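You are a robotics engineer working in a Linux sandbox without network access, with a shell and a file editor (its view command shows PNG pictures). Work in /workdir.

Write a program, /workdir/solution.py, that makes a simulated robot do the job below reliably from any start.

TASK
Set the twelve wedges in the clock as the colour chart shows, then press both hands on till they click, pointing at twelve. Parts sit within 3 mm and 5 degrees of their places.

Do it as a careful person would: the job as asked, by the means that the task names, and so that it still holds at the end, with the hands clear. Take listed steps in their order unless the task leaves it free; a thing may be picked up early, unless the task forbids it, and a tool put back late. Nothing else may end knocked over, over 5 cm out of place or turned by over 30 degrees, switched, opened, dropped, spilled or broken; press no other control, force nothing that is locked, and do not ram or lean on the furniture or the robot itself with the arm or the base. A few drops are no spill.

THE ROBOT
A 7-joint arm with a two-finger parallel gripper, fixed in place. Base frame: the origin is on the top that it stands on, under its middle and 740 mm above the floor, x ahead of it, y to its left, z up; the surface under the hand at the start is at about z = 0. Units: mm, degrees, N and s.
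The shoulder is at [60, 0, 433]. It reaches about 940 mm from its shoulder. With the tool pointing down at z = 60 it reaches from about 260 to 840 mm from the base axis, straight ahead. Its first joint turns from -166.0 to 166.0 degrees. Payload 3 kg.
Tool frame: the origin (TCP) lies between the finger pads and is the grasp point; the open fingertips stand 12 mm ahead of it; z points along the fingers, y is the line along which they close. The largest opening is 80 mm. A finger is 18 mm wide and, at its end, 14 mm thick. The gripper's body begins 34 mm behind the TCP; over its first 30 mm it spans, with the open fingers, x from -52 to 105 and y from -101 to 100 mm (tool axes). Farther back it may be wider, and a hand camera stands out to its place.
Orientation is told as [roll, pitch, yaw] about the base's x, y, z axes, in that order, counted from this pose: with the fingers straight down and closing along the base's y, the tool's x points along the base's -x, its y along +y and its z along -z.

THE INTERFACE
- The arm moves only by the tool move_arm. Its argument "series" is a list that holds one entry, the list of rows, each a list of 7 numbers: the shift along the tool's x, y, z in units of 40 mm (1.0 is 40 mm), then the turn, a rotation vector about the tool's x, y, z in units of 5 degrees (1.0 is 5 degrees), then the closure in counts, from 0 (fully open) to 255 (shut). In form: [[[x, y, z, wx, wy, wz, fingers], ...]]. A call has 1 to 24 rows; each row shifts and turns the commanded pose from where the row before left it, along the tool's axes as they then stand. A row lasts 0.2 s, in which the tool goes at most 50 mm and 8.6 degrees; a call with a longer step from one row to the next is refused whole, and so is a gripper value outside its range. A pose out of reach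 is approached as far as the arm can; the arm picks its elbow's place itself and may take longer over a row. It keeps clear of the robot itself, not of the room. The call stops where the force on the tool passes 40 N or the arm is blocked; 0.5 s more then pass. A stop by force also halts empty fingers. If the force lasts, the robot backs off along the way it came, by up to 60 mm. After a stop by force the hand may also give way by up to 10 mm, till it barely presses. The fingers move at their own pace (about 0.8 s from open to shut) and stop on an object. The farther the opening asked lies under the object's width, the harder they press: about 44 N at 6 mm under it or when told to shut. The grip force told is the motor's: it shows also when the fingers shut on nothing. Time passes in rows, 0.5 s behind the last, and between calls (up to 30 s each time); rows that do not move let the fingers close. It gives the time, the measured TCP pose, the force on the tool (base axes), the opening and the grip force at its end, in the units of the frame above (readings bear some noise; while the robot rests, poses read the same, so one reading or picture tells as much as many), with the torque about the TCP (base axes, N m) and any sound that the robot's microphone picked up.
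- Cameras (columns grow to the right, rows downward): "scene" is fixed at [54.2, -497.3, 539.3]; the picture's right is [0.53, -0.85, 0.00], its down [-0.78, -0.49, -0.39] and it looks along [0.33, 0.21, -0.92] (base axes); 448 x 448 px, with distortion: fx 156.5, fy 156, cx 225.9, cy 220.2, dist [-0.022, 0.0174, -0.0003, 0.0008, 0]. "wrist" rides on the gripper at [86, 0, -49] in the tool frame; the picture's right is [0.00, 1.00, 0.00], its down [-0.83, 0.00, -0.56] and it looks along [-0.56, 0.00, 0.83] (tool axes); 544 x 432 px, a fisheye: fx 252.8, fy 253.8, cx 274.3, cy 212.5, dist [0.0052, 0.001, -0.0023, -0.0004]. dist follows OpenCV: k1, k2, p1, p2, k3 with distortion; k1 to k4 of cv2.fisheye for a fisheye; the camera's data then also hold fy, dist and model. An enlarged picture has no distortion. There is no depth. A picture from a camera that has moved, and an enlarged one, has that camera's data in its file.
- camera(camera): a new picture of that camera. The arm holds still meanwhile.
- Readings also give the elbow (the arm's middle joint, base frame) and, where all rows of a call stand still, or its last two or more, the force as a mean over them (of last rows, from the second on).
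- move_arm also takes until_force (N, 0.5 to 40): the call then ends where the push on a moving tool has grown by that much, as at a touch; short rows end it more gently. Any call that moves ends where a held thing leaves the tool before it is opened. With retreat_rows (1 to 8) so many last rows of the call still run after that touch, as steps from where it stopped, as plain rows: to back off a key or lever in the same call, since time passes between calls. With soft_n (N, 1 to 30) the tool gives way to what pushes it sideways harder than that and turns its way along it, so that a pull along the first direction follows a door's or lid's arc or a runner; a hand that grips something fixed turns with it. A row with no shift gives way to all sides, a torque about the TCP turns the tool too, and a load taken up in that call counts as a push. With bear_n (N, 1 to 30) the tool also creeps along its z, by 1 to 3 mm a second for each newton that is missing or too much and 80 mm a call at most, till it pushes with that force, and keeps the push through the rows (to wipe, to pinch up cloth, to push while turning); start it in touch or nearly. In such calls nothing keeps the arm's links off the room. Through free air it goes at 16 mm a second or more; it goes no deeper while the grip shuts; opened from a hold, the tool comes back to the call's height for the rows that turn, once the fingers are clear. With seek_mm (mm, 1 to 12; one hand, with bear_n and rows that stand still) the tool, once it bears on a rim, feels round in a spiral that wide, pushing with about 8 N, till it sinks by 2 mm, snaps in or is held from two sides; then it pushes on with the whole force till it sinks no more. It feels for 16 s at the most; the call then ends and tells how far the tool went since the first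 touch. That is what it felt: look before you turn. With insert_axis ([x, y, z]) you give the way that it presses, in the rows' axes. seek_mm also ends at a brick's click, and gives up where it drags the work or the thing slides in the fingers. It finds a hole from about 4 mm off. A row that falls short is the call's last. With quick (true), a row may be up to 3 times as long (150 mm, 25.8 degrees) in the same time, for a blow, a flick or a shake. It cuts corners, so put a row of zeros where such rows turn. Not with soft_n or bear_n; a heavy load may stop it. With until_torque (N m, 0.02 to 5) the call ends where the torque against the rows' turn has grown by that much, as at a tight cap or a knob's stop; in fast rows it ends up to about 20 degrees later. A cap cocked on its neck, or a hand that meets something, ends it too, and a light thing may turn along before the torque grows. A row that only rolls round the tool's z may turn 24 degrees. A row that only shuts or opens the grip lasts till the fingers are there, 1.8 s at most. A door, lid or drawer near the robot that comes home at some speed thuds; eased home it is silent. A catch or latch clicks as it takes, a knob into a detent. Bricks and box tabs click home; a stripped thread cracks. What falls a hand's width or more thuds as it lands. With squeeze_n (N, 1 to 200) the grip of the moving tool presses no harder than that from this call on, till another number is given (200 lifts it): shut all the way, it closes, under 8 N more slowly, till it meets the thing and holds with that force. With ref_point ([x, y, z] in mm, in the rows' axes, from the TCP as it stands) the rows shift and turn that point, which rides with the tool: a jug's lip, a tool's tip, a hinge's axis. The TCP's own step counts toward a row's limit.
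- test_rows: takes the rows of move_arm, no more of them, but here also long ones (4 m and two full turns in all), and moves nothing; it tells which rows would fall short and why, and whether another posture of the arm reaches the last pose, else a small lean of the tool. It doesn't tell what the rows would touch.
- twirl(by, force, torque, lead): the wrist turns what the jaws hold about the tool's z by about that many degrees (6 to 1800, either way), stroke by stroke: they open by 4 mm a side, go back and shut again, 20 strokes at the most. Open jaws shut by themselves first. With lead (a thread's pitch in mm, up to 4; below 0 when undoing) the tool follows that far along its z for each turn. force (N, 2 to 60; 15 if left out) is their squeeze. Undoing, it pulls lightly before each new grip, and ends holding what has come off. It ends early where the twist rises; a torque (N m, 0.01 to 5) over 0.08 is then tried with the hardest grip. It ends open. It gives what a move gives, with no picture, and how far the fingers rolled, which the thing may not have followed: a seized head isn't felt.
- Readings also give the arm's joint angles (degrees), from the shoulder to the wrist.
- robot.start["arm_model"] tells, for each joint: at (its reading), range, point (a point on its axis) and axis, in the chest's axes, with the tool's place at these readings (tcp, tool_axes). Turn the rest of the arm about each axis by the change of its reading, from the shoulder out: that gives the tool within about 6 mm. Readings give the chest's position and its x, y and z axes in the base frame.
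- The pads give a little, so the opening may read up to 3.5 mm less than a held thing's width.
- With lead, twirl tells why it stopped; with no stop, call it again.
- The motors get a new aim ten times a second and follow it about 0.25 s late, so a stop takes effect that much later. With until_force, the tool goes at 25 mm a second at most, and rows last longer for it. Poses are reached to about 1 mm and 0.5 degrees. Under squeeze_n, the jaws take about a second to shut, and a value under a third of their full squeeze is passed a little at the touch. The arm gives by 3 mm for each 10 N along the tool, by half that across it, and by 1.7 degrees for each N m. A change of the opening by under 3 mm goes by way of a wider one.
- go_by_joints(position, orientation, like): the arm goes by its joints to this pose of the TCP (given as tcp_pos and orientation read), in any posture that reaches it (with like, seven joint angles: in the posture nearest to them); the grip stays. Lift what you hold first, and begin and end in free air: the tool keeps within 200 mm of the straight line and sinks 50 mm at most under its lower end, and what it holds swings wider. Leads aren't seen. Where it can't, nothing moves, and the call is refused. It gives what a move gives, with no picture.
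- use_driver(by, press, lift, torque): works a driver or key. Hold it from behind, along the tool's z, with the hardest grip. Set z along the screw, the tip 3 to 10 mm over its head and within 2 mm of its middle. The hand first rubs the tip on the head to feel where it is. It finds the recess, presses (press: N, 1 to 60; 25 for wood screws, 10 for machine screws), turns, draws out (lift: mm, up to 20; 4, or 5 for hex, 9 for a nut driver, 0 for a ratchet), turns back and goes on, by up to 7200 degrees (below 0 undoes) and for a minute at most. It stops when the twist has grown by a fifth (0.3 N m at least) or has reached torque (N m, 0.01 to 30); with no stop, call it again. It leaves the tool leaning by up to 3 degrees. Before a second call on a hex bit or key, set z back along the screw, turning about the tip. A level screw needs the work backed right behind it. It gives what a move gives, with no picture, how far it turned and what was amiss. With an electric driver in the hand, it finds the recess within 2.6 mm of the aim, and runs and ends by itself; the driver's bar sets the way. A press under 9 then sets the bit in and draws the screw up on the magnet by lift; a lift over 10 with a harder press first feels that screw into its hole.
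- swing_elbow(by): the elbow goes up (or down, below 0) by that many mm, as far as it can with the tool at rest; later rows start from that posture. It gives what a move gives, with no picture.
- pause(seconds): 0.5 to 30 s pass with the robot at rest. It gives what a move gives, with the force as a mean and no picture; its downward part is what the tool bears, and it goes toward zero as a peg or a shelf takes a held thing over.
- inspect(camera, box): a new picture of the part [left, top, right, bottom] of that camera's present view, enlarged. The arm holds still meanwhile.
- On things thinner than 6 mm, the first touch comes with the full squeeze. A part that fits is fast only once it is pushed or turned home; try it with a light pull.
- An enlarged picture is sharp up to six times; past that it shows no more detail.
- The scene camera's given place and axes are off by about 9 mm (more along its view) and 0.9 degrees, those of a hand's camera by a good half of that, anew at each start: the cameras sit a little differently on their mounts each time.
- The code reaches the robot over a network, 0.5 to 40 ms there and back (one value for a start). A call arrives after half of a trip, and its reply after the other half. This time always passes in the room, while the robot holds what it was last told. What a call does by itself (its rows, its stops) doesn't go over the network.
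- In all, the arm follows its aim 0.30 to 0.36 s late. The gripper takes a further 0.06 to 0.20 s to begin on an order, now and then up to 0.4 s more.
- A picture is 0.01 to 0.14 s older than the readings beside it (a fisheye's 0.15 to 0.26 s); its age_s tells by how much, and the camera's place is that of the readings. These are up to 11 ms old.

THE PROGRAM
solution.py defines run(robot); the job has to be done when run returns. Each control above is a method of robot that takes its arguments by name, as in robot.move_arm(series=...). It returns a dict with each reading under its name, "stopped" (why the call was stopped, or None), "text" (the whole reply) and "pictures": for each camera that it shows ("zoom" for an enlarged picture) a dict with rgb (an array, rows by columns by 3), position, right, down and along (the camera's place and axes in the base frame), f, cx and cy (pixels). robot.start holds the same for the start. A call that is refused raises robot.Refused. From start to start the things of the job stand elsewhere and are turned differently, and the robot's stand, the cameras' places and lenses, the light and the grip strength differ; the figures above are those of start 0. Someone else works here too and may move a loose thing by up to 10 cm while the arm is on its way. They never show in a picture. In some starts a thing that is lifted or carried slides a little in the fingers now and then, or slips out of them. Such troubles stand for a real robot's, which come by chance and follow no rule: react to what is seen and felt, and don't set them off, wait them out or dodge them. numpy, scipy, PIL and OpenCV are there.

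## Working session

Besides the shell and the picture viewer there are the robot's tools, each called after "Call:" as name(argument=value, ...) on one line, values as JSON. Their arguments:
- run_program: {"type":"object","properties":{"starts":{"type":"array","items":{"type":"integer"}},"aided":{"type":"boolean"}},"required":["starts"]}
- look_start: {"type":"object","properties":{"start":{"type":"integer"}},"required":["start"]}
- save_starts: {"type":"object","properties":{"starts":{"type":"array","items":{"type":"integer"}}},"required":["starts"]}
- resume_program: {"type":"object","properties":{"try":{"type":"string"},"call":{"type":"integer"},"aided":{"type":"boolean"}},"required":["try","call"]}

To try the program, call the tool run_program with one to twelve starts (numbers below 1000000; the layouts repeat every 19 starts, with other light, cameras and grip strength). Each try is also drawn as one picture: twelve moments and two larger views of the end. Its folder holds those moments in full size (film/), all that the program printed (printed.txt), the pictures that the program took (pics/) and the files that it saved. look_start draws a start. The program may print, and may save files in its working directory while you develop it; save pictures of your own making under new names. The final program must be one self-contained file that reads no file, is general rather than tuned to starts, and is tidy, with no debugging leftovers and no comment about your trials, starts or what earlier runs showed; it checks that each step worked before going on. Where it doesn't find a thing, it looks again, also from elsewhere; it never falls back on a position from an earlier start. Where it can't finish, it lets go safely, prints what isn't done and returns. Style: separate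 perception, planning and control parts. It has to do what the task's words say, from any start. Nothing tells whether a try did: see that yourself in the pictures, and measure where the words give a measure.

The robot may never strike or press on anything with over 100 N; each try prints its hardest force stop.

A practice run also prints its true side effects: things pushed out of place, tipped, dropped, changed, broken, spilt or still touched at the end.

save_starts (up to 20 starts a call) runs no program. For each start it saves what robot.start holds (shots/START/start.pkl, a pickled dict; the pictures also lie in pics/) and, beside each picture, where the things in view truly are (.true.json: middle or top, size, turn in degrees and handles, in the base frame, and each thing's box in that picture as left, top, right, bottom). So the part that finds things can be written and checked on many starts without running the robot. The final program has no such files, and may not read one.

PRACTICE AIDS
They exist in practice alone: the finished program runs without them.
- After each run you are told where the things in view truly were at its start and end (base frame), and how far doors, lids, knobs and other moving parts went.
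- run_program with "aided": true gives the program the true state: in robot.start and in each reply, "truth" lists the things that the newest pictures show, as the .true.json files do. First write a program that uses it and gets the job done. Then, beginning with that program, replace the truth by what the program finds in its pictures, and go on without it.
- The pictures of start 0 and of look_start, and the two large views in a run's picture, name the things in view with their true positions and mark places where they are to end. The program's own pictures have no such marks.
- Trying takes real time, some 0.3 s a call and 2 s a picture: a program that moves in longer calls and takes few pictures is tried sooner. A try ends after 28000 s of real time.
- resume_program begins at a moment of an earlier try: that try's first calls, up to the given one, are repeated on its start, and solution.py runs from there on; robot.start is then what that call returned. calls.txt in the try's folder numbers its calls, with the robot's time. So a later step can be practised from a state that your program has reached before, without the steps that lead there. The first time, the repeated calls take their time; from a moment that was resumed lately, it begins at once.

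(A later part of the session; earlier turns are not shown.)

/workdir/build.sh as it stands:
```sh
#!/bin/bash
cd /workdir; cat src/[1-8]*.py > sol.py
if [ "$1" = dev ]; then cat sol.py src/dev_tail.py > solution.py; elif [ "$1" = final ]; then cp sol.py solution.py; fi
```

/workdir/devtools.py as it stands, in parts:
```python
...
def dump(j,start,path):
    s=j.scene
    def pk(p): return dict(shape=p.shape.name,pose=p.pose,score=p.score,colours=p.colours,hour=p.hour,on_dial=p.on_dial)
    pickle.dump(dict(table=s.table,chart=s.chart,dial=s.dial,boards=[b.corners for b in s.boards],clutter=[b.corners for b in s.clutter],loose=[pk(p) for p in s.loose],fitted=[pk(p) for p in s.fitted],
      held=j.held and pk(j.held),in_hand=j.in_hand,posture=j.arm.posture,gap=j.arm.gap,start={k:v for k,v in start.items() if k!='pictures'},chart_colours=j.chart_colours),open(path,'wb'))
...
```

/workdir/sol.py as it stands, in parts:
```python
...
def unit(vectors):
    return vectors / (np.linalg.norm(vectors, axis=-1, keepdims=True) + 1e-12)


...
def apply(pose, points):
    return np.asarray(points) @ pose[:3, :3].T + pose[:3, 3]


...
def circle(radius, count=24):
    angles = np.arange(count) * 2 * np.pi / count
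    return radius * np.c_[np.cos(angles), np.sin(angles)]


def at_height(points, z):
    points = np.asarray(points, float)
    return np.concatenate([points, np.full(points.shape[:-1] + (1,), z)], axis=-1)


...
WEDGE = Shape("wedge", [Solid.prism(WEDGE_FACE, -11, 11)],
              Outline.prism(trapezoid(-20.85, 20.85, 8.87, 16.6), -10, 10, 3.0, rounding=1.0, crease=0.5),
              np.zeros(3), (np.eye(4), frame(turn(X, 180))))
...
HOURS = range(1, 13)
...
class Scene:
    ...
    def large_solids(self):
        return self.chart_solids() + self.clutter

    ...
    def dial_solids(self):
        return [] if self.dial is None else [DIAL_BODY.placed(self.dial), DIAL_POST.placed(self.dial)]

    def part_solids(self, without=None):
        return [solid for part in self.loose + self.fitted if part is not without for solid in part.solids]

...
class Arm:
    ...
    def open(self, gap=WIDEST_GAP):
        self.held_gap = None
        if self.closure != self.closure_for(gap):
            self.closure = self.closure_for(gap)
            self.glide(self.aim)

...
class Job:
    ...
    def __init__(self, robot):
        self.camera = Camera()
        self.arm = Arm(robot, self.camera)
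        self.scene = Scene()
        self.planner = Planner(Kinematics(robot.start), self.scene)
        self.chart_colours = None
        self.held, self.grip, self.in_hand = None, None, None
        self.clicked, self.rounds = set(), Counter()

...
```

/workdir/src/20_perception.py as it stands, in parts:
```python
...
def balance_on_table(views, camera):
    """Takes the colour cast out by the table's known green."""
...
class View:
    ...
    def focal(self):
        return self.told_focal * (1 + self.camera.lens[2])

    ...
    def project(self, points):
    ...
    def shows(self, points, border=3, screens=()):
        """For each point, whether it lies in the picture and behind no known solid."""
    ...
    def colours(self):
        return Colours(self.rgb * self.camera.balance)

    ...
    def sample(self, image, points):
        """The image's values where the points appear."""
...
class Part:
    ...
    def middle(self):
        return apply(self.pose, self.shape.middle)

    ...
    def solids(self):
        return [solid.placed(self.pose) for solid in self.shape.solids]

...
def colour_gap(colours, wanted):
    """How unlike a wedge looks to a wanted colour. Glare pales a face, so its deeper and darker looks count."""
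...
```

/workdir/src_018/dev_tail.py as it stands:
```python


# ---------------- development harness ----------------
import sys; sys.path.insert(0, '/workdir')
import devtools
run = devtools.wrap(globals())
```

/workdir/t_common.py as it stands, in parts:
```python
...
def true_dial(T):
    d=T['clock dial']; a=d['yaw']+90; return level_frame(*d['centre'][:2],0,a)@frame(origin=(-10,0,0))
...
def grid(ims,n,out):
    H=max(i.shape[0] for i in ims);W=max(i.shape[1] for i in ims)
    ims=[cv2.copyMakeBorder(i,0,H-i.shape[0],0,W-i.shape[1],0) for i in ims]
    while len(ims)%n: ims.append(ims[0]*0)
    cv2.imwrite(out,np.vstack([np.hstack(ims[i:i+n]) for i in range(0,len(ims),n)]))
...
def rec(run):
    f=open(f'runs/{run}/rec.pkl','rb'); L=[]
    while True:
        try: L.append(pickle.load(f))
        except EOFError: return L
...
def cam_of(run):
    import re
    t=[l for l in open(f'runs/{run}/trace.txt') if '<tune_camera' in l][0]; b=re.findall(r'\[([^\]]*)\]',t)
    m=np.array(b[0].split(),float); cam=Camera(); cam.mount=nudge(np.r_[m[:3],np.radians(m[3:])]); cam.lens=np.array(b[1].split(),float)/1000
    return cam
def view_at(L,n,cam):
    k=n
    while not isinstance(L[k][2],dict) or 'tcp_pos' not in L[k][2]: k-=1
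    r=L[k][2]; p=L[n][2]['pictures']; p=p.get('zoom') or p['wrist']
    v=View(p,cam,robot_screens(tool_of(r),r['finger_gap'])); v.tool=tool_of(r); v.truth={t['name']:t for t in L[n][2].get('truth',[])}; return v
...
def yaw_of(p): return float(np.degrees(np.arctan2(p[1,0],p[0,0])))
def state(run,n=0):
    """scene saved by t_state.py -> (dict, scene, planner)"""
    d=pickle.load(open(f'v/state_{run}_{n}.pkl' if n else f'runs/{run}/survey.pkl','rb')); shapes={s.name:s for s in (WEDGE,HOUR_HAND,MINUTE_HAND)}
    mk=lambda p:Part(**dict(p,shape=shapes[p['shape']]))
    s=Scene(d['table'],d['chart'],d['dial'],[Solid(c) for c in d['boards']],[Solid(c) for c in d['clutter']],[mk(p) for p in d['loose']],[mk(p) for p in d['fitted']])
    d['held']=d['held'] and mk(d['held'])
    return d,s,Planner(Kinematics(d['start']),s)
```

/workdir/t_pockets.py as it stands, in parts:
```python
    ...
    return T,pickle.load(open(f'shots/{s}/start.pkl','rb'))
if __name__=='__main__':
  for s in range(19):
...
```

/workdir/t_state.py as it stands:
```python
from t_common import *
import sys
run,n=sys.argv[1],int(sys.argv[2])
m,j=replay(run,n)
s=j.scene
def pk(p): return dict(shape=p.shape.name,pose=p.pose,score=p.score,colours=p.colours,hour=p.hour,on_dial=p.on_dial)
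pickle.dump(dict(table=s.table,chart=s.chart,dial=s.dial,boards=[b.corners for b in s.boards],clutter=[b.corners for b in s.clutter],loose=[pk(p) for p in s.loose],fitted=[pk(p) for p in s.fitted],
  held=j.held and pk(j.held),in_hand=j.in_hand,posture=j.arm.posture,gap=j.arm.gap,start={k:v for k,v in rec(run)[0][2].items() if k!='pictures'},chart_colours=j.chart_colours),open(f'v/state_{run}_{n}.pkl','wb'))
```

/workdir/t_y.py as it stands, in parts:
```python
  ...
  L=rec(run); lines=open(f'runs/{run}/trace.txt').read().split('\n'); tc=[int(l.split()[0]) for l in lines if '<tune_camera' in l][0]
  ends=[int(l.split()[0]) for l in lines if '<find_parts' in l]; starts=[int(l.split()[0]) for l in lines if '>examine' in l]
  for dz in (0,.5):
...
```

```bash
cd /workdir && ./build.sh && cat > t_survey.py <<'EOF'
from t_common import *
import sys,glob
COL={1:'orange',2:'red',3:'pink',4:'purple',5:'blue',6:'teal',7:'green',8:'brown',9:'black',10:'grey',11:'white',12:'yellow'}
def truth_of(run):
    T={}
    for name,k,r in rec(run):
        if isinstance(r,dict):
            for t in r.get('truth',[]): T[t['name']]=t
    return T
if __name__=='__main__':
  for run in sys.argv[1:]:
    d,s,P=state(run); T=truth_of(run)
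    errs=[];bad=[]
    for p in s.loose+s.fitted:
        cands=[(np.linalg.norm(np.array(t['centre'])-p.middle),n) for n,t in T.items() if 'centre' in t and ('wedge' in n if p.shape is WEDGE else 'hand' in n)]
        e,n=min(cands)
        if p.shape is WEDGE:
            errs.append(e)
            if COL[p.hour] not in n: bad.append((p.hour,n))
        elif p.shape.name.split()[0] not in n: bad.append((p.name,n))
    W=[p for p in s.loose if p.shape is WEDGE]; hours=list(d['chart_colours'])
    C=np.array([[colour_gap(w.colours,d['chart_colours'][h]) for h in hours] for w in W])
    idx=[hours.index(w.hour) for w in W]
    m=min((C[i,idx[j]]+C[j,idx[i]]-C[i,idx[i]]-C[j,idx[j]],W[i].hour,W[j].hour) for i in range(len(W)) for j in range(i))
    ch=[t for n,t in T.items() if 'chart' in n][0]; td=true_dial(T)
    tr=open(f'runs/{run}/trace.txt').read().split('\n')
    print(run,len(s.loose),'maxerr %.1f'%max(errs),'bad',bad,'swap margin %.3f %d/%d'%m,'minscore %.2f'%min(p.score for p in s.loose),'chart',(s.chart[:2,3]-ch['centre'][:2]).round(1),'dial',(s.dial-td)[:2,3].round(1),round((yaw_of(s.dial)-yaw_of(td)+180)%360-180,1),'exam',sum('>examine' in l for l in tr),'ref',sum('REFUSED' in l or 'FAILED' in l for l in tr),tr[-2][:17])
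EOF
python t_survey.py $(ls runs | grep ^020_)
```

```text
020_start19 14 maxerr 1.3 bad [] swap margin 0.056 10/11 minscore 0.83 chart [ 0.2 -0.4] dial [-0.8  1. ] -0.4 exam 4 ref 0   67   124   204 
020_start20 14 maxerr 0.6 bad [] swap margin 0.045 10/11 minscore 0.75 chart [-0.9  0. ] dial [ 0.2 -0.9] -0.6 exam 4 ref 0   71   136   225 
020_start21 14 maxerr 1.4 bad [] swap margin 0.066 10/11 minscore 0.72 chart [-0.5 -0.6] dial [-0.1 -0.3] 0.1 exam 6 ref 0   88   173   283 
020_start22 14 maxerr 0.8 bad [] swap margin 0.067 11/10 minscore 0.85 chart [-0.9  0.9] dial [-1.5 -1.2] 0.3 exam 5 ref 0   74   125   205 
020_start23 14 maxerr 0.9 bad [(10, 'white wedge'), (11, 'grey wedge')] swap margin 0.005 11/10 minscore 0.85 chart [-0.7  0.7] dial [ 0.2 -0.2] 0.3 exam 6 ref 0   91   168   251 
020_start24 14 maxerr 0.8 bad [] swap margin 0.117 3/11 minscore 0.69 chart [-0.3  1.6] dial [0.4 0.3] 0.0 exam 6 ref 13  119   188   268 
020_start25 14 maxerr 0.9 bad [] swap margin 0.012 10/11 minscore 0.83 chart [-1.2  2.1] dial [-0.1  0.2] 0.1 exam 6 ref 0   87   171   248 
020_start26 14 maxerr 1.0 bad [(1, 'brown wedge'), (11, 'grey wedge'), (8, 'orange wedge'), (10, 'white wedge')] swap margin 0.001 10/11 minscore 0.76 chart [1.4 0. ] dial [ 0.3 -0.1] -0.1 exam 6 ref 0   88   174   264 
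020_start27 14 maxerr 1.0 bad [] swap margin 0.025 10/11 minscore 0.84 chart [0.5 0.8] dial [-0.  -0.8] -0.2 exam 6 ref 0   90   164   226 
020_start28 14 maxerr 1.7 bad [] swap margin 0.146 3/11 minscore 0.71 chart [0.8 0.6] dial [0.8 0.6] 0.0 exam 7 ref 0   92   169   269 
```

```bash
cd /workdir && cat > t_col.py <<'EOF'
from t_survey import *
for run in sys.argv[1:]:
    d,s,P=state(run); T=truth_of(run)
    print(run)
    for h in (1,8,9,10,11):
        t=T[COL[h]+' wedge']; p=min(s.loose,key=lambda p:np.linalg.norm(p.middle-t['centre']))
        print('  ',COL[h].ljust(6),'chart',d['chart_colours'][h].round(2),'at',p.middle.round(),' '.join(str(c.round(2)) for c in p.colours[:6]))
EOF
python t_col.py 020_start19 020_start23 020_start25 020_start26 020_start27
```

```text
020_start19
   orange chart [1.88 0.88 0.33] at [266. -14.  19.] [2.15 1.03 0.39] [2.09 1.09 0.58] [2.08 1.05 0.51]
   brown  chart [0.85 0.54 0.4 ] at [246.  96.  19.] [1.12 0.74 0.59] [1.05 0.65 0.45] [1.06 0.67 0.49] [1.05 0.63 0.41] [1.09 0.72 0.56] [1.37 1.08 0.96]
   black  chart [0.41 0.4  0.41] at [ 300. -501.   19.] [0.78 0.75 0.76] [0.5  0.49 0.5 ] [1.29 1.27 1.26]
   grey   chart [1.13 1.14 1.17] at [308. 144.  19.] [1.37 1.38 1.41] [1.34 1.35 1.39] [1.36 1.37 1.41] [1.34 1.35 1.38] [1.39 1.4  1.44] [1.56 1.55 1.59]
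   white  chart [2.01 1.96 1.89] at [ 101. -611.   11.] [1.62 1.59 1.53] [1.67 1.65 1.62] [1.67 1.64 1.58]
020_start23
   orange chart [1.91 0.85 0.32] at [229. 508.  19.] [1.59 1.4  1.1 ] [1.59 1.37 1.07] [1.66 1.34 1.05]
   brown  chart [0.83 0.53 0.38] at [230. 576.  19.] [1.06 0.69 0.51] [1.17 0.86 0.72] [1.15 0.86 0.79]
   black  chart [0.4  0.39 0.39] at [326. -11.  19.] [0.89 0.9  0.97] [0.62 0.63 0.67] [0.63 0.63 0.66] [0.58 0.57 0.58] [0.92 0.9  0.89] [0.6  0.59 0.61]
   grey   chart [1.08 1.07 1.1 ] at [415. 621.  19.] [1.31 1.31 1.35] [1.31 1.29 1.32] [1.48 1.48 1.51]
   white  chart [2.   1.94 1.85] at [ 344. -156.   11.] [1.73 1.7  1.62] [1.33 1.3  1.24] [1.29 1.26 1.21]
020_start25
   orange chart [1.89 0.86 0.32] at [239. 467.  19.] [1.55 1.34 1.04] [1.54 1.37 1.1 ] [1.59 1.53 1.32]
   brown  chart [0.83 0.53 0.38] at [278. 553.  19.] [1.38 1.11 1.01] [1.44 1.2  1.09] [1.15 0.76 0.55] [1.14 0.74 0.53] [1.14 0.8  0.62] [1.37 1.15 1.06]
   black  chart [0.41 0.4  0.39] at [376.   5.  19.] [0.76 0.75 0.76] [0.64 0.63 0.63] [0.92 0.93 0.94] [1.03 1.04 1.05] [1.02 1.02 1.03] [1.4  1.41 1.43]
   grey   chart [1.09 1.1  1.13] at [333. 666.  19.] [1.32 1.33 1.36] [1.22 1.23 1.26] [1.31 1.33 1.36] [1.24 1.3  1.33] [1.38 1.39 1.43] [1.48 1.49 1.51]
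   white  chart [1.98 1.95 1.88] at [ 207. -166.   11.] [1.25 1.35 1.39] [1.26 1.37 1.41] [1.32 1.4  1.43]
020_start26
   orange chart [1.88 0.86 0.33] at [514. 188.  19.] [1.59 1.44 1.16] [1.21 1.14 0.79] [1.34 1.19 0.78]
   brown  chart [0.82 0.53 0.38] at [562. 236.  19.] [1.2  0.77 0.55] [1.59 1.36 1.25] [1.42 1.12 0.98] [1.34 1.11 1.01] [1.19 0.79 0.6 ] [1.23 0.79 0.57]
   black  chart [0.41 0.39 0.37] at [ 271. -261.   19.] [1.26 1.26 1.28] [0.58 0.58 0.59] [1.26 1.24 1.24]
   grey   chart [1.09 1.09 1.1 ] at [750. 261.  11.] [1.2  1.22 1.24] [1.17 1.18 1.21] [1.35 1.36 1.39] [1.39 1.39 1.4 ] [1.3  1.32 1.34] [1.23 1.23 1.26]
   white  chart [1.98 1.94 1.87] at [  69. -262.   12.] [1.18 1.2  1.24] [1.2  1.23 1.26]
020_start27
   orange chart [1.88 0.84 0.3 ] at [230. 397.  19.] [1.77 1.15 0.73] [1.71 1.29 1.02] [1.72 1.24 0.95]
   brown  chart [0.83 0.52 0.37] at [252. 481.  19.] [1.08 0.7  0.5 ] [1.05 0.67 0.48] [1.14 0.86 0.72]
   black  chart [0.39 0.39 0.38] at [ 287. -126.   19.] [0.59 0.57 0.57] [0.67 0.66 0.67] [0.88 0.83 0.84] [1.02 0.98 0.94] [0.63 0.62 0.62] [0.77 0.76 0.78]
   grey   chart [1.08 1.09 1.1 ] at [417. 546.  19.] [1.37 1.34 1.35] [1.29 1.28 1.29] [1.22 1.22 1.24]
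   white  chart [2.   1.96 1.88] at [ 197. -289.   11.] [1.38 1.39 1.44] [1.27 1.28 1.34] [1.28 1.3  1.35]
```

```bash
cd /workdir && cat > t_col2.py <<'EOF'
from t_survey import *
ims=[]
for run in sys.argv[1:]:
    d,s,P=state(run); T=truth_of(run); L=rec(run); cam=cam_of(run)
    vs=[view_at(L,n,cam) for n in range(1,len(L)) if L[n][0] in('inspect','camera')]
    for h in (1,8,9,10,11):
        t=T[COL[h]+' wedge']; p=min(s.loose,key=lambda p:np.linalg.norm(p.middle-t['centre']))
        row=[]
        for v in [v for v in vs if v.fisheye is None]+[v for v in vs if v.fisheye is not None]:
            if v.shows(apply(p.pose,WEDGE.corners)).all():
                u=v.project(p.middle); hh=45*v.focal[0]/np.linalg.norm(p.middle-v.eye); size=120; k=size/2/hh
                M=np.array([[k,0,size/2-k*u[0]],[0,k,size/2-k*u[1]]]); im=cv2.warpAffine(v.rgb[...,::-1].astype(np.uint8),M,(size,size),flags=cv2.INTER_CUBIC)
                c=v.sample(v.rgb,(p.middle+11*Z)[None])[0]
                cv2.putText(im,'%d %d %d'%tuple(c),(2,12),0,.4,(0,0,255),1); cv2.putText(im,'%d'%v.colours.exposure,(2,116),0,.4,(0,0,255),1); row.append(im)
        row=row[:6]+[np.zeros((120,120,3),np.uint8)]*(6-len(row)); ims.append(np.hstack(row))
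n=len(sys.argv)-1
grid([ims[j*5+i] for i in range(5) for j in range(n)],n,'v/col.png')
EOF
python t_col2.py 020_start23 020_start26
```

```text
(no output)
```

View /workdir/v/col.png

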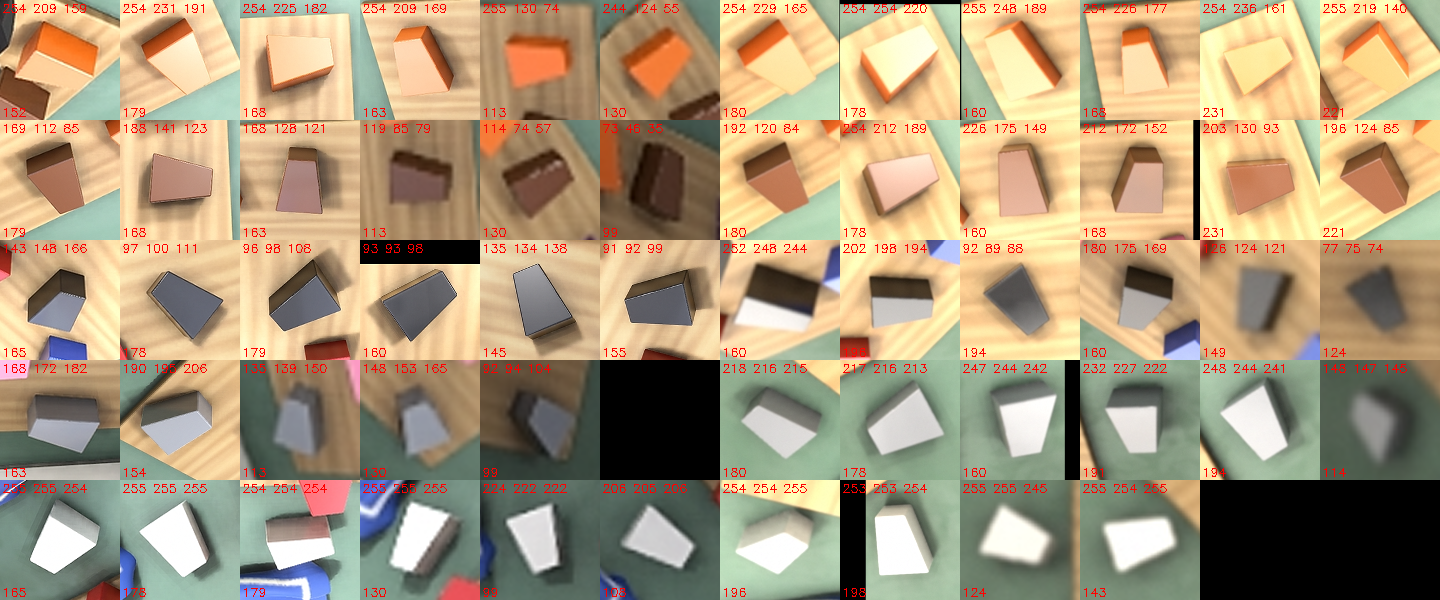

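Call:
run_program(starts=[29,30,31,32,33,34,35,36,37], aided=true)

```text
start 29: the program ran to its end; ended at 173 s after 91 calls; force stops 0; side effects: none; picture: runs/021_start29/film.png
truly, at the start (base frame, mm): clock dial middle [247.0, -200.0, 25.0], turned 92.0 degrees; yellow wedge middle [124.0, -523.0, 11.0], turned -56.0 degrees; orange wedge middle [230.0, -3.0, 19.0], turned -85.0 degrees; red wedge middle [261.0, -665.0, 11.0], turned -157.0 degrees; pink wedge middle [295.0, 123.0, 19.0], turned 64.0 degrees; purple wedge middle [249.0, 244.0, 11.0], turned -168.0 degrees; blue wedge middle [310.0, -427.0, 19.0], turned -92.0 degrees; teal wedge middle [381.0, -9.0, 19.0], turned 146.0 degrees; green wedge middle [171.0, -431.0, 15.0], turned -80.0 degrees; brown wedge middle [221.0, 126.0, 19.0], turned -11.0 degrees; black wedge middle [310.0, -495.0, 19.0], turned -82.0 degrees; grey wedge middle [391.0, 207.0, 11.0], turned -82.0 degrees; white wedge middle [149.0, -609.0, 11.0], turned -123.0 degrees; hour hand middle [418.0, 85.0, 14.0], turned -169.0 degrees; minute hand middle [405.0, -472.0, 15.0], turned 61.0 degrees; colour chart middle [579.0, -54.0, 133.0], turned -93.0 degrees
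truly, at the end (base frame, mm): clock dial middle [247.0, -200.0, 25.0], turned 92.0 degrees; yellow wedge middle [124.0, -523.0, 11.0], turned -56.0 degrees; orange wedge middle [230.0, -3.0, 19.0], turned -85.0 degrees; red wedge middle [261.0, -665.0, 11.0], turned -157.0 degrees; pink wedge middle [295.0, 123.0, 19.0], turned 64.0 degrees; purple wedge middle [249.0, 244.0, 11.0], turned -168.0 degrees; blue wedge middle [310.0, -427.0, 19.0], turned -92.0 degrees; teal wedge middle [381.0, -9.0, 19.0], turned 146.0 degrees; green wedge middle [171.0, -431.0, 15.0], turned -80.0 degrees; brown wedge middle [221.0, 126.0, 19.0], turned -11.0 degrees; black wedge middle [310.0, -495.0, 19.0], turned -82.0 degrees; grey wedge middle [391.0, 207.0, 11.0], turned -82.0 degrees; white wedge middle [149.0, -609.0, 11.0], turned -123.0 degrees; hour hand middle [418.0, 85.0, 14.0], turned -169.0 degrees; minute hand middle [405.0, -472.0, 15.0], turned 61.0 degrees; wedge board middle [315.0, -495.0, 4.0], turned -90.0 degrees
Not done: wedge 1, wedge 2, wedge 3, wedge 4, wedge 5, wedge 6, wedge 7, wedge 8, wedge 9, wedge 10, wedge 11, wedge 12, hour hand, minute hand not in place.
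calls 91 sim 173 real 237 cpu 35

start 30: the program ran to its end; ended at 145 s after 77 calls; force stops 0; side effects: none; picture: runs/021_start30/film.png
truly, at the start (base frame, mm): clock dial middle [499.0, -81.0, 25.0], turned -41.0 degrees; yellow wedge middle [575.0, -396.0, 11.0], turned -5.0 degrees; orange wedge middle [306.0, 19.0, 19.0], turned -40.0 degrees; red wedge middle [794.0, -387.0, 11.0], turned 46.0 degrees; pink wedge middle [315.0, 124.0, 19.0], turned -48.0 degrees; purple wedge middle [173.0, 152.0, 16.0], turned -118.0 degrees; blue wedge middle [689.0, -167.0, 18.0], turned 51.0 degrees; teal wedge middle [359.0, 57.0, 19.0], turned 125.0 degrees; green wedge middle [547.0, -322.0, 11.0], turned 41.0 degrees; brown wedge middle [258.0, 67.0, 19.0], turned -52.0 degrees; black wedge middle [757.0, -216.0, 19.0], turned -172.0 degrees; grey wedge middle [295.0, 204.0, 19.0], turned 18.0 degrees; white wedge middle [489.0, -428.0, 11.0], turned 42.0 degrees; hour hand middle [425.0, 217.0, 11.0], turned -72.0 degrees; minute hand middle [861.0, -210.0, 15.0], turned -32.0 degrees; wedge board middle [318.0, 127.0, 4.0], turned -45.0 degrees
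truly, at the end (base frame, mm): clock dial middle [499.0, -81.0, 25.0], turned -41.0 degrees; yellow wedge middle [575.0, -396.0, 11.0], turned -5.0 degrees; orange wedge middle [306.0, 19.0, 19.0], turned -40.0 degrees; red wedge middle [794.0, -387.0, 11.0], turned 46.0 degrees; pink wedge middle [315.0, 124.0, 19.0], turned -48.0 degrees; purple wedge middle [173.0, 152.0, 16.0], turned -118.0 degrees; blue wedge middle [689.0, -167.0, 18.0], turned 51.0 degrees; teal wedge middle [359.0, 57.0, 19.0], turned 125.0 degrees; green wedge middle [547.0, -322.0, 11.0], turned 41.0 degrees; brown wedge middle [258.0, 67.0, 19.0], turned -52.0 degrees; black wedge middle [757.0, -216.0, 19.0], turned -172.0 degrees; grey wedge middle [295.0, 204.0, 19.0], turned 18.0 degrees; white wedge middle [489.0, -428.0, 11.0], turned 42.0 degrees; hour hand middle [425.0, 217.0, 11.0], turned -72.0 degrees; minute hand middle [861.0, -210.0, 15.0], turned -32.0 degrees; colour chart middle [576.0, 265.0, 133.0], turned -44.0 degrees
Not done: wedge 1, wedge 2, wedge 3, wedge 4, wedge 5, wedge 6, wedge 7, wedge 8, wedge 9, wedge 10, wedge 11, wedge 12, hour hand, minute hand not in place.
calls 77 sim 145 real 194 cpu 37

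start 31: the program ran to its end; ended at 183 s after 98 calls; force stops 0; side effects: none; picture: runs/021_start31/film.png
truly, at the start (base frame, mm): clock dial middle [270.0, 182.0, 25.0], turned 86.0 degrees; yellow wedge middle [172.0, -143.0, 16.0], turned -58.0 degrees; orange wedge middle [225.0, 400.0, 19.0], turned 105.0 degrees; red wedge middle [341.0, -260.0, 11.0], turned -11.0 degrees; pink wedge middle [308.0, 514.0, 19.0], turned -15.0 degrees; purple wedge middle [236.0, 591.0, 19.0], turned -20.0 degrees; blue wedge middle [310.0, -18.0, 19.0], turned -93.0 degrees; teal wedge middle [301.0, 410.0, 19.0], turned -102.0 degrees; green wedge middle [178.0, -36.0, 16.0], turned -83.0 degrees; brown wedge middle [232.0, 523.0, 19.0], turned 131.0 degrees; black wedge middle [293.0, -100.0, 19.0], turned 70.0 degrees; grey wedge middle [309.0, 599.0, 17.0], turned 24.0 degrees; white wedge middle [150.0, -246.0, 11.0], turned 49.0 degrees; hour hand middle [423.0, 429.0, 14.0], turned -36.0 degrees; minute hand middle [383.0, -115.0, 15.0], turned -52.0 degrees; wedge board middle [314.0, -86.0, 4.0], turned -91.0 degrees
truly, at the end (base frame, mm): clock dial middle [270.0, 182.0, 25.0], turned 86.0 degrees; yellow wedge middle [172.0, -143.0, 16.0], turned -58.0 degrees; orange wedge middle [225.0, 400.0, 19.0], turned 105.0 degrees; red wedge middle [341.0, -260.0, 11.0], turned -11.0 degrees; pink wedge middle [308.0, 514.0, 19.0], turned -15.0 degrees; purple wedge middle [236.0, 591.0, 19.0], turned -20.0 degrees; blue wedge middle [310.0, -18.0, 19.0], turned -93.0 degrees; teal wedge middle [301.0, 410.0, 19.0], turned -102.0 degrees; green wedge middle [178.0, -36.0, 16.0], turned -83.0 degrees; brown wedge middle [232.0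, 523.0, 19.0], turned 131.0 degrees; black wedge middle [293.0, -100.0, 19.0], turned 70.0 degrees; grey wedge middle [309.0, 599.0, 17.0], turned 24.0 degrees; white wedge middle [150.0, -246.0, 11.0], turned 49.0 degrees; hour hand middle [423.0, 429.0, 14.0], turned -36.0 degrees; wedge board middle [317.0, 476.0, 4.0], turned -100.0 degrees
Not done: wedge 1, wedge 2, wedge 3, wedge 4, wedge 5, wedge 6, wedge 7, wedge 8, wedge 9, wedge 10, wedge 11, wedge 12, hour hand, minute hand not in place.
calls 98 sim 183 real 253 cpu 42

start 32: the program ran to its end; ended at 139 s after 78 calls; force stops 0; side effects: none; picture: runs/021_start32/film.png
truly, at the start (base frame, mm): clock dial middle [265.0, -210.0, 25.0], turned 89.0 degrees; yellow wedge middle [321.0, -564.0, 19.0], turned 97.0 degrees; orange wedge middle [255.0, -1.0, 19.0], turned -2.0 degrees; red wedge middle [374.0, -656.0, 11.0], turned -62.0 degrees; pink wedge middle [330.0, 61.0, 19.0], turned 78.0 degrees; purple wedge middle [370.0, 258.0, 11.0], turned -172.0 degrees; blue wedge middle [339.0, -380.0, 16.0], turned -112.0 degrees; teal wedge middle [353.0, -13.0, 19.0], turned 90.0 degrees; green wedge middle [247.0, -425.0, 19.0], turned -98.0 degrees; brown wedge middle [251.0, 102.0, 19.0], turned -17.0 degrees; black wedge middle [356.0, -478.0, 19.0], turned 139.0 degrees; grey wedge middle [385.0, 195.0, 11.0], turned 97.0 degrees; white wedge middle [123.0, -589.0, 11.0], turned -145.0 degrees; hour hand middle [409.0, 118.0, 14.0], turned 16.0 degrees; minute hand middle [425.0, -562.0, 15.0], turned -178.0 degrees; wedge board middle [331.0, -494.0, 4.0], turned -91.0 degrees
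truly, at the end (base frame, mm): clock dial middle [265.0, -210.0, 25.0], turned 89.0 degrees; yellow wedge middle [321.0, -564.0, 19.0], turned 97.0 degrees; orange wedge middle [255.0, -1.0, 19.0], turned -2.0 degrees; red wedge middle [374.0, -656.0, 11.0], turned -62.0 degrees; pink wedge middle [330.0, 61.0, 19.0], turned 78.0 degrees; purple wedge middle [370.0, 258.0, 11.0], turned -172.0 degrees; blue wedge middle [339.0, -380.0, 16.0], turned -112.0 degrees; teal wedge middle [353.0, -13.0, 19.0], turned 90.0 degrees; green wedge middle [247.0, -425.0, 19.0], turned -98.0 degrees; brown wedge middle [251.0, 102.0, 19.0], turned -17.0 degrees; black wedge middle [356.0, -478.0, 19.0], turned 139.0 degrees; grey wedge middle [385.0, 195.0, 11.0], turned 97.0 degrees; white wedge middle [123.0, -589.0, 11.0], turned -145.0 degrees; hour hand middle [409.0, 118.0, 14.0], turned 16.0 degrees; minute hand middle [425.0, -562.0, 15.0], turned -178.0 degrees; wedge board middle [331.0, -494.0, 4.0], turned -91.0 degrees
Not done: wedge 1, wedge 2, wedge 3, wedge 4, wedge 5, wedge 6, wedge 7, wedge 8, wedge 9, wedge 10, wedge 11, wedge 12, hour hand, minute hand not in place.
calls 78 sim 139 real 198 cpu 30

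start 33: the program ran to its end; ended at 237 s after 138 calls; force stops 0; side effects: none; picture: runs/021_start33/film.png
truly, at the start (base frame, mm): clock dial middle [306.0, 179.0, 25.0], turned -94.0 degrees; yellow wedge middle [169.0, -116.0, 14.0], turned -174.0 degrees; orange wedge middle [230.0, 397.0, 19.0], turned -85.0 degrees; red wedge middle [426.0, -252.0, 11.0], turned 138.0 degrees; pink wedge middle [310.0, 465.0, 19.0], turned -93.0 degrees; purple wedge middle [226.0, 619.0, 11.0], turned -119.0 degrees; blue wedge middle [301.0, -2.0, 19.0], turned 9.0 degrees; teal wedge middle [364.0, 349.0, 15.0], turned 80.0 degrees; green wedge middle [167.0, -20.0, 14.0], turned -87.0 degrees; brown wedge middle [230.0, 465.0, 19.0], turned -97.0 degrees; black wedge middle [321.0, -105.0, 19.0], turned 42.0 degrees; grey wedge middle [290.0, 597.0, 11.0], turned 4.0 degrees; white wedge middle [83.0, -228.0, 11.0], turned -15.0 degrees; hour hand middle [418.0, 494.0, 14.0], turned 177.0 degrees; minute hand middle [396.0, -166.0, 15.0], turned 130.0 degrees; colour chart middle [576.0, 383.0, 133.0], turned -91.0 degrees
truly, at the end (base frame, mm): clock dial middle [306.0, 179.0, 25.0], turned -94.0 degrees; yellow wedge middle [169.0, -116.0, 14.0], turned -174.0 degrees; orange wedge middle [230.0, 397.0, 19.0], turned -85.0 degrees; red wedge middle [426.0, -252.0, 11.0], turned 138.0 degrees; pink wedge middle [310.0, 465.0, 19.0], turned -93.0 degrees; purple wedge middle [226.0, 619.0, 11.0], turned -119.0 degrees; blue wedge middle [301.0, -2.0, 19.0], turned 9.0 degrees; teal wedge middle [364.0, 349.0, 15.0], turned 80.0 degrees; green wedge middle [167.0, -20.0, 14.0], turned -87.0 degrees; brown wedge middle [230.0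, 465.0, 19.0], turned -97.0 degrees; black wedge middle [321.0, -105.0, 19.0], turned 42.0 degrees; grey wedge middle [290.0, 597.0, 11.0], turned 4.0 degrees; white wedge middle [83.0, -228.0, 11.0], turned -15.0 degrees; hour hand middle [418.0, 494.0, 14.0], turned 177.0 degrees; minute hand middle [396.0, -166.0, 15.0], turned 130.0 degrees; wedge board middle [315.0, -95.0, 4.0], turned -90.0 degrees
Not done: wedge 1, wedge 2, wedge 3, wedge 4, wedge 5, wedge 6, wedge 7, wedge 8, wedge 9, wedge 10, wedge 11, wedge 12, hour hand, minute hand not in place.
calls 138 sim 237 real 322 cpu 44

start 34: the program ran to its end; ended at 175 s after 100 calls; force stops 0; side effects: none; picture: runs/021_start34/film.png
truly, at the start (base frame, mm): clock dial middle [320.0, 189.0, 25.0], turned -93.0 degrees; yellow wedge middle [216.0, -110.0, 19.0], turned 3.0 degrees; orange wedge middle [230.0, 431.0, 19.0], turned 95.0 degrees; red wedge middle [424.0, -264.0, 11.0], turned -143.0 degrees; pink wedge middle [290.0, 518.0, 19.0], turned -119.0 degrees; purple wedge middle [137.0, 620.0, 11.0], turned -171.0 degrees; blue wedge middle [282.0, -45.0, 19.0], turned -92.0 degrees; teal wedge middle [339.0, 407.0, 19.0], turned 68.0 degrees; green wedge middle [219.0, -7.0, 19.0], turned 138.0 degrees; brown wedge middle [211.0, 509.0, 19.0], turned 62.0 degrees; black wedge middle [288.0, -149.0, 19.0], turned 135.0 degrees; grey wedge middle [358.0, 538.0, 19.0], turned -21.0 degrees; white wedge middle [184.0, -202.0, 19.0], turned -131.0 degrees; hour hand middle [418.0, 501.0, 14.0], turned 165.0 degrees; minute hand middle [386.0, -105.0, 15.0], turned 142.0 degrees; colour chart middle [583.0, 390.0, 133.0], turned -89.0 degrees
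truly, at the end (base frame, mm): clock dial middle [320.0, 189.0, 25.0], turned -93.0 degrees; yellow wedge middle [216.0, -110.0, 19.0], turned 3.0 degrees; orange wedge middle [230.0, 431.0, 19.0], turned 95.0 degrees; red wedge middle [424.0, -264.0, 11.0], turned -143.0 degrees; pink wedge middle [290.0, 518.0, 19.0], turned -119.0 degrees; purple wedge middle [137.0, 620.0, 11.0], turned -171.0 degrees; blue wedge middle [282.0, -45.0, 19.0], turned -92.0 degrees; teal wedge middle [339.0, 407.0, 19.0], turned 68.0 degrees; green wedge middle [219.0, -7.0, 19.0], turned 138.0 degrees; brown wedge middle [211.0, 509.0, 19.0], turned 62.0 degrees; black wedge middle [288.0, -149.0, 19.0], turned 135.0 degrees; grey wedge middle [358.0, 538.0, 19.0], turned -21.0 degrees; white wedge middle [184.0, -202.0, 19.0], turned -131.0 degrees; hour hand middle [418.0, 501.0, 14.0], turned 165.0 degrees; minute hand middle [386.0, -105.0, 15.0], turned 142.0 degrees; wedge board middle [304.0, 475.0, 4.0], turned -87.0 degrees
Not done: wedge 1, wedge 2, wedge 3, wedge 4, wedge 5, wedge 6, wedge 7, wedge 8, wedge 9, wedge 10, wedge 11, wedge 12, hour hand, minute hand not in place.
calls 100 sim 175 real 216 cpu 31

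start 35: the program ran to its end; ended at 142 s after 77 calls; force stops 0; side effects: none; picture: runs/021_start35/film.png
truly, at the start (base frame, mm): clock dial middle [324.0, 192.0, 25.0], turned -90.0 degrees; yellow wedge middle [207.0, -139.0, 19.0], turned -61.0 degrees; orange wedge middle [209.0, 392.0, 19.0], turned -90.0 degrees; red wedge middle [308.0, -220.0, 15.0], turned 27.0 degrees; pink wedge middle [295.0, 453.0, 19.0], turned -98.0 degrees; purple wedge middle [220.0, 528.0, 19.0], turned -102.0 degrees; blue wedge middle [349.0, 1.0, 19.0], turned -109.0 degrees; teal wedge middle [289.0, 385.0, 19.0], turned -96.0 degrees; green wedge middle [190.0, 3.0, 19.0], turned -151.0 degrees; brown wedge middle [215.0, 460.0, 19.0], turned -102.0 degrees; black wedge middle [310.0, -95.0, 19.0], turned -82.0 degrees; grey wedge middle [256.0, 645.0, 11.0], turned -141.0 degrees; white wedge middle [226.0, -247.0, 11.0], turned -101.0 degrees; hour hand middle [346.0, 394.0, 14.0], turned 166.0 degrees; minute hand middle [533.0, -120.0, 7.0], turned -127.0 degrees; colour chart middle [582.0, 430.0, 133.0], turned -88.0 degrees
truly, at the end (base frame, mm): clock dial middle [324.0, 192.0, 25.0], turned -90.0 degrees; yellow wedge middle [207.0, -139.0, 19.0], turned -61.0 degrees; orange wedge middle [209.0, 392.0, 19.0], turned -90.0 degrees; red wedge middle [308.0, -220.0, 15.0], turned 27.0 degrees; pink wedge middle [295.0, 453.0, 19.0], turned -98.0 degrees; purple wedge middle [220.0, 528.0, 19.0], turned -102.0 degrees; blue wedge middle [349.0, 1.0, 19.0], turned -109.0 degrees; teal wedge middle [289.0, 385.0, 19.0], turned -96.0 degrees; green wedge middle [190.0, 3.0, 19.0], turned -151.0 degrees; brown wedge middle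 [215.0, 460.0, 19.0], turned -102.0 degrees; black wedge middle [310.0, -95.0, 19.0], turned -82.0 degrees; grey wedge middle [256.0, 645.0, 11.0], turned -141.0 degrees; white wedge middle [226.0, -247.0, 11.0], turned -101.0 degrees; hour hand middle [346.0, 394.0, 14.0], turned 166.0 degrees; minute hand middle [533.0, -120.0, 7.0], turned -127.0 degrees; wedge board middle [315.0, -95.0, 4.0], turned -90.0 degrees
Not done: wedge 1, wedge 2, wedge 3, wedge 4, wedge 5, wedge 6, wedge 7, wedge 8, wedge 9, wedge 10, wedge 11, wedge 12, hour hand, minute hand not in place.
calls 77 sim 142 real 201 cpu 31

start 36: the program ran to its end; ended at 108 s after 57 calls; force stops 0; side effects: none; picture: runs/021_start36/film.png
truly, at the start (base frame, mm): clock dial middle [297.0, -422.0, 25.0], turned -99.0 degrees; yellow wedge middle [241.0, -701.0, 19.0], turned -91.0 degrees; orange wedge middle [254.0, -201.0, 19.0], turned -117.0 degrees; red wedge middle [325.0, -798.0, 19.0], turned 11.0 degrees; pink wedge middle [307.0, -134.0, 19.0], turned -93.0 degrees; purple wedge middle [270.0, 31.0, 11.0], turned -64.0 degrees; blue wedge middle [328.0, -643.0, 19.0], turned -98.0 degrees; teal wedge middle [357.0, -213.0, 19.0], turned -156.0 degrees; green wedge middle [137.0, -636.0, 11.0], turned 71.0 degrees; brown wedge middle [227.0, -135.0, 19.0], turned -97.0 degrees; black wedge middle [336.0, -708.0, 19.0], turned 2.0 degrees; grey wedge middle [345.0, -14.0, 16.0], turned -128.0 degrees; white wedge middle [131.0, -714.0, 11.0], turned 65.0 degrees; hour hand middle [411.0, -106.0, 14.0], turned -7.0 degrees; minute hand middle [422.0, -714.0, 15.0], turned -111.0 degrees
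truly, at the end (base frame, mm): clock dial middle [297.0, -422.0, 25.0], turned -99.0 degrees; yellow wedge middle [241.0, -701.0, 19.0], turned -91.0 degrees; orange wedge middle [254.0, -201.0, 19.0], turned -117.0 degrees; red wedge middle [325.0, -798.0, 19.0], turned 11.0 degrees; pink wedge middle [307.0, -134.0, 19.0], turned -93.0 degrees; purple wedge middle [270.0, 31.0, 11.0], turned -64.0 degrees; blue wedge middle [328.0, -643.0, 19.0], turned -98.0 degrees; teal wedge middle [357.0, -213.0, 19.0], turned -156.0 degrees; green wedge middle [137.0, -636.0, 11.0], turned 71.0 degrees; brown wedge middle [227.0, -135.0, 19.0], turned -97.0 degrees; black wedge middle [336.0, -708.0, 19.0], turned 2.0 degrees; grey wedge middle [345.0, -14.0, 16.0], turned -128.0 degrees; white wedge middle [131.0, -714.0, 11.0], turned 65.0 degrees; hour hand middle [411.0, -106.0, 14.0], turned -7.0 degrees; minute hand middle [422.0, -714.0, 15.0], turned -111.0 degrees; wedge board middle [326.0, -711.0, 4.0], turned -96.0 degrees
Not done: wedge 1, wedge 2, wedge 3, wedge 4, wedge 5, wedge 6, wedge 7, wedge 8, wedge 9, wedge 10, wedge 11, wedge 12, hour hand, minute hand not in place.
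calls 57 sim 108 real 168 cpu 29

start 37: the program ran to its end; ended at 139 s after 76 calls; force stops 0; side effects: none; picture: runs/021_start37/film.png
truly, at the start (base frame, mm): clock dial middle [313.0, 174.0, 25.0], turned -90.0 degrees; yellow wedge middle [178.0, -80.0, 16.0], turned -66.0 degrees; orange wedge middle [225.0, 396.0, 19.0], turned -83.0 degrees; red wedge middle [334.0, -243.0, 11.0], turned -12.0 degrees; pink wedge middle [303.0, 427.0, 19.0], turned -158.0 degrees; purple wedge middle [254.0, 614.0, 11.0], turned 83.0 degrees; blue wedge middle [382.0, -16.0, 19.0], turned 162.0 degrees; teal wedge middle [317.0, 355.0, 18.0], turned 164.0 degrees; green wedge middle [247.0, -27.0, 19.0], turned -22.0 degrees; brown wedge middle [225.0, 509.0, 19.0], turned 7.0 degrees; black wedge middle [315.0, -128.0, 19.0], turned 151.0 degrees; grey wedge middle [354.0, 601.0, 11.0], turned 163.0 degrees; white wedge middle [220.0, -241.0, 11.0], turned -99.0 degrees; hour hand middle [412.0, 536.0, 14.0], turned -127.0 degrees; minute hand middle [405.0, -112.0, 15.0], turned -22.0 degrees; wedge board middle [308.0, 467.0, 4.0], turned -88.0 degrees
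truly, at the end (base frame, mm): clock dial middle [313.0, 174.0, 25.0], turned -90.0 degrees; yellow wedge middle [178.0, -80.0, 16.0], turned -66.0 degrees; orange wedge middle [225.0, 396.0, 19.0], turned -83.0 degrees; red wedge middle [334.0, -243.0, 11.0], turned -12.0 degrees; pink wedge middle [303.0, 427.0, 19.0], turned -158.0 degrees; purple wedge middle [254.0, 614.0, 11.0], turned 83.0 degrees; blue wedge middle [382.0, -16.0, 19.0], turned 162.0 degrees; teal wedge middle [317.0, 355.0, 18.0], turned 164.0 degrees; green wedge middle [247.0, -27.0, 19.0], turned -22.0 degrees; brown wedge middle [225.0, 509.0, 19.0], turned 7.0 degrees; black wedge middle [315.0, -128.0, 19.0], turned 151.0 degrees; grey wedge middle [354.0, 601.0, 11.0], turned 163.0 degrees; white wedge middle [220.0, -241.0, 11.0], turned -99.0 degrees; minute hand middle [405.0, -112.0, 15.0], turned -22.0 degrees; wedge board middle [315.0, -95.0, 4.0], turned -90.0 degrees
Not done: wedge 1, wedge 2, wedge 3, wedge 4, wedge 5, wedge 6, wedge 7, wedge 8, wedge 9, wedge 10, wedge 11, wedge 12, hour hand, minute hand not in place.
calls 76 sim 139 real 200 cpu 33
```

```bash
cd /workdir && python t_survey.py $(ls runs | grep ^021_); cat > t_col3.py <<'EOF'
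# dataset of face samples
from t_survey import *
D={}
for run in sys.argv[1:]:
    d,s,P=state(run); T=truth_of(run); L=rec(run); cam=cam_of(run)
    vs=[view_at(L,n,cam) for n in range(1,len(L)) if L[n][0] in('inspect','camera')]
    balance_on_table([v for v in vs if v.fisheye is not None][:5],cam)
    rows=[]
    for h in HOURS:
        t=T[COL[h]+' wedge']; p=min(s.loose,key=lambda p:np.linalg.norm(p.middle-t['centre']))
        screens=s.large_solids()+s.part_solids(without=p)+s.dial_solids(); body=p.solids[0]
        around = p.middle + at_height(np.r_[circle(38), circle(50)], -11)
        for vi,v in enumerate(vs):
            if not v.shows(apply(p.pose,WEDGE.corners),screens=s.large_solids()).all(): continue
            levels = v.sample(v.colours.ground_light, around); ok=(levels>0.3)
            level = np.percentile(levels[ok], 70) if ok.sum() > 8 else 1.0
            for pl in body.planes:
                c=body.corners[np.abs(body.corners@pl[:3]+pl[3])<0.1]; m=c.mean(0); pts=(c+m)/2; pts=np.r_[pts,(pts+m)/2]
                cos=pl[:3]@unit(v.eye-m); seen=v.shows(pts,screens=screens)
                if cos>0.2 and seen.sum()>3:
                    rgb=np.median(v.sample(v.rgb,pts[seen]),axis=0); px=v.focal[0]/np.linalg.norm(v.eye-m)
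                    rows.append([h,vi,v.fisheye is not None,pl[2],cos,px,*rgb,*(cam.balance/(v.colours.exposure*level)),level,ok.sum()])
    D[run]=(d['chart_colours'],np.array(rows,float))
pickle.dump(D,open('v/colours.pkl','wb'))
EOF
time python t_col3.py $(ls runs | grep -E '^02[01]_')
```

```text
021_start29 14 maxerr 1.2 bad [] swap margin 0.041 11/3 minscore 0.71 chart [0.4 0.2] dial [ 0.3 -0.8] 0.1 exam 6 ref 0   91   173   237 
021_start30 14 maxerr 1.3 bad [] swap margin 0.026 10/11 minscore 0.81 chart [ 1.4 -1. ] dial [0.3 0. ] 0.5 exam 5 ref 0   77   145   194 
021_start31 14 maxerr 1.0 bad [] swap margin 0.058 10/11 minscore 0.77 chart [0.3 1.7] dial [0.4 0. ] 0.2 exam 7 ref 0   98   183   253 
021_start32 14 maxerr 1.0 bad [] swap margin 0.025 10/11 minscore 0.80 chart [-0.8 -0.1] dial [ 0.1 -0.1] -0.3 exam 5 ref 0   78   139   198 
021_start33 14 maxerr 1.8 bad [] swap margin 0.021 10/11 minscore 0.71 chart [0.8 0.4] dial [0.1 0.5] -0.1 exam 10 ref 0  138   237   322 
021_start34 14 maxerr 10.3 bad [(11, 'grey wedge'), (10, 'white wedge')] swap margin 0.003 10/11 minscore 0.67 chart [0.5 0.3] dial [0.  0.8] 0.0 exam 7 ref 0  100   175   216 
021_start35 14 maxerr 1.0 bad [] swap margin 0.033 10/11 minscore 0.82 chart [0.4 0.8] dial [ 0.8 -1.1] -0.3 exam 5 ref 0   77   142   201 
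021_start36 14 maxerr 0.8 bad [] swap margin 0.095 10/11 minscore 0.83 chart [-0.6  0.4] dial [-0.2  0.6] 0.0 exam 3 ref 0   57   108   168 
021_start37 14 maxerr 1.4 bad [] swap margin 0.055 10/11 minscore 0.81 chart [0.4 0.4] dial [ 0.3 -2.2] -0.1 exam 5 ref 0   76   139   200 
real	0m36.830s
user	0m37.200s
sys	0m0.927s
```

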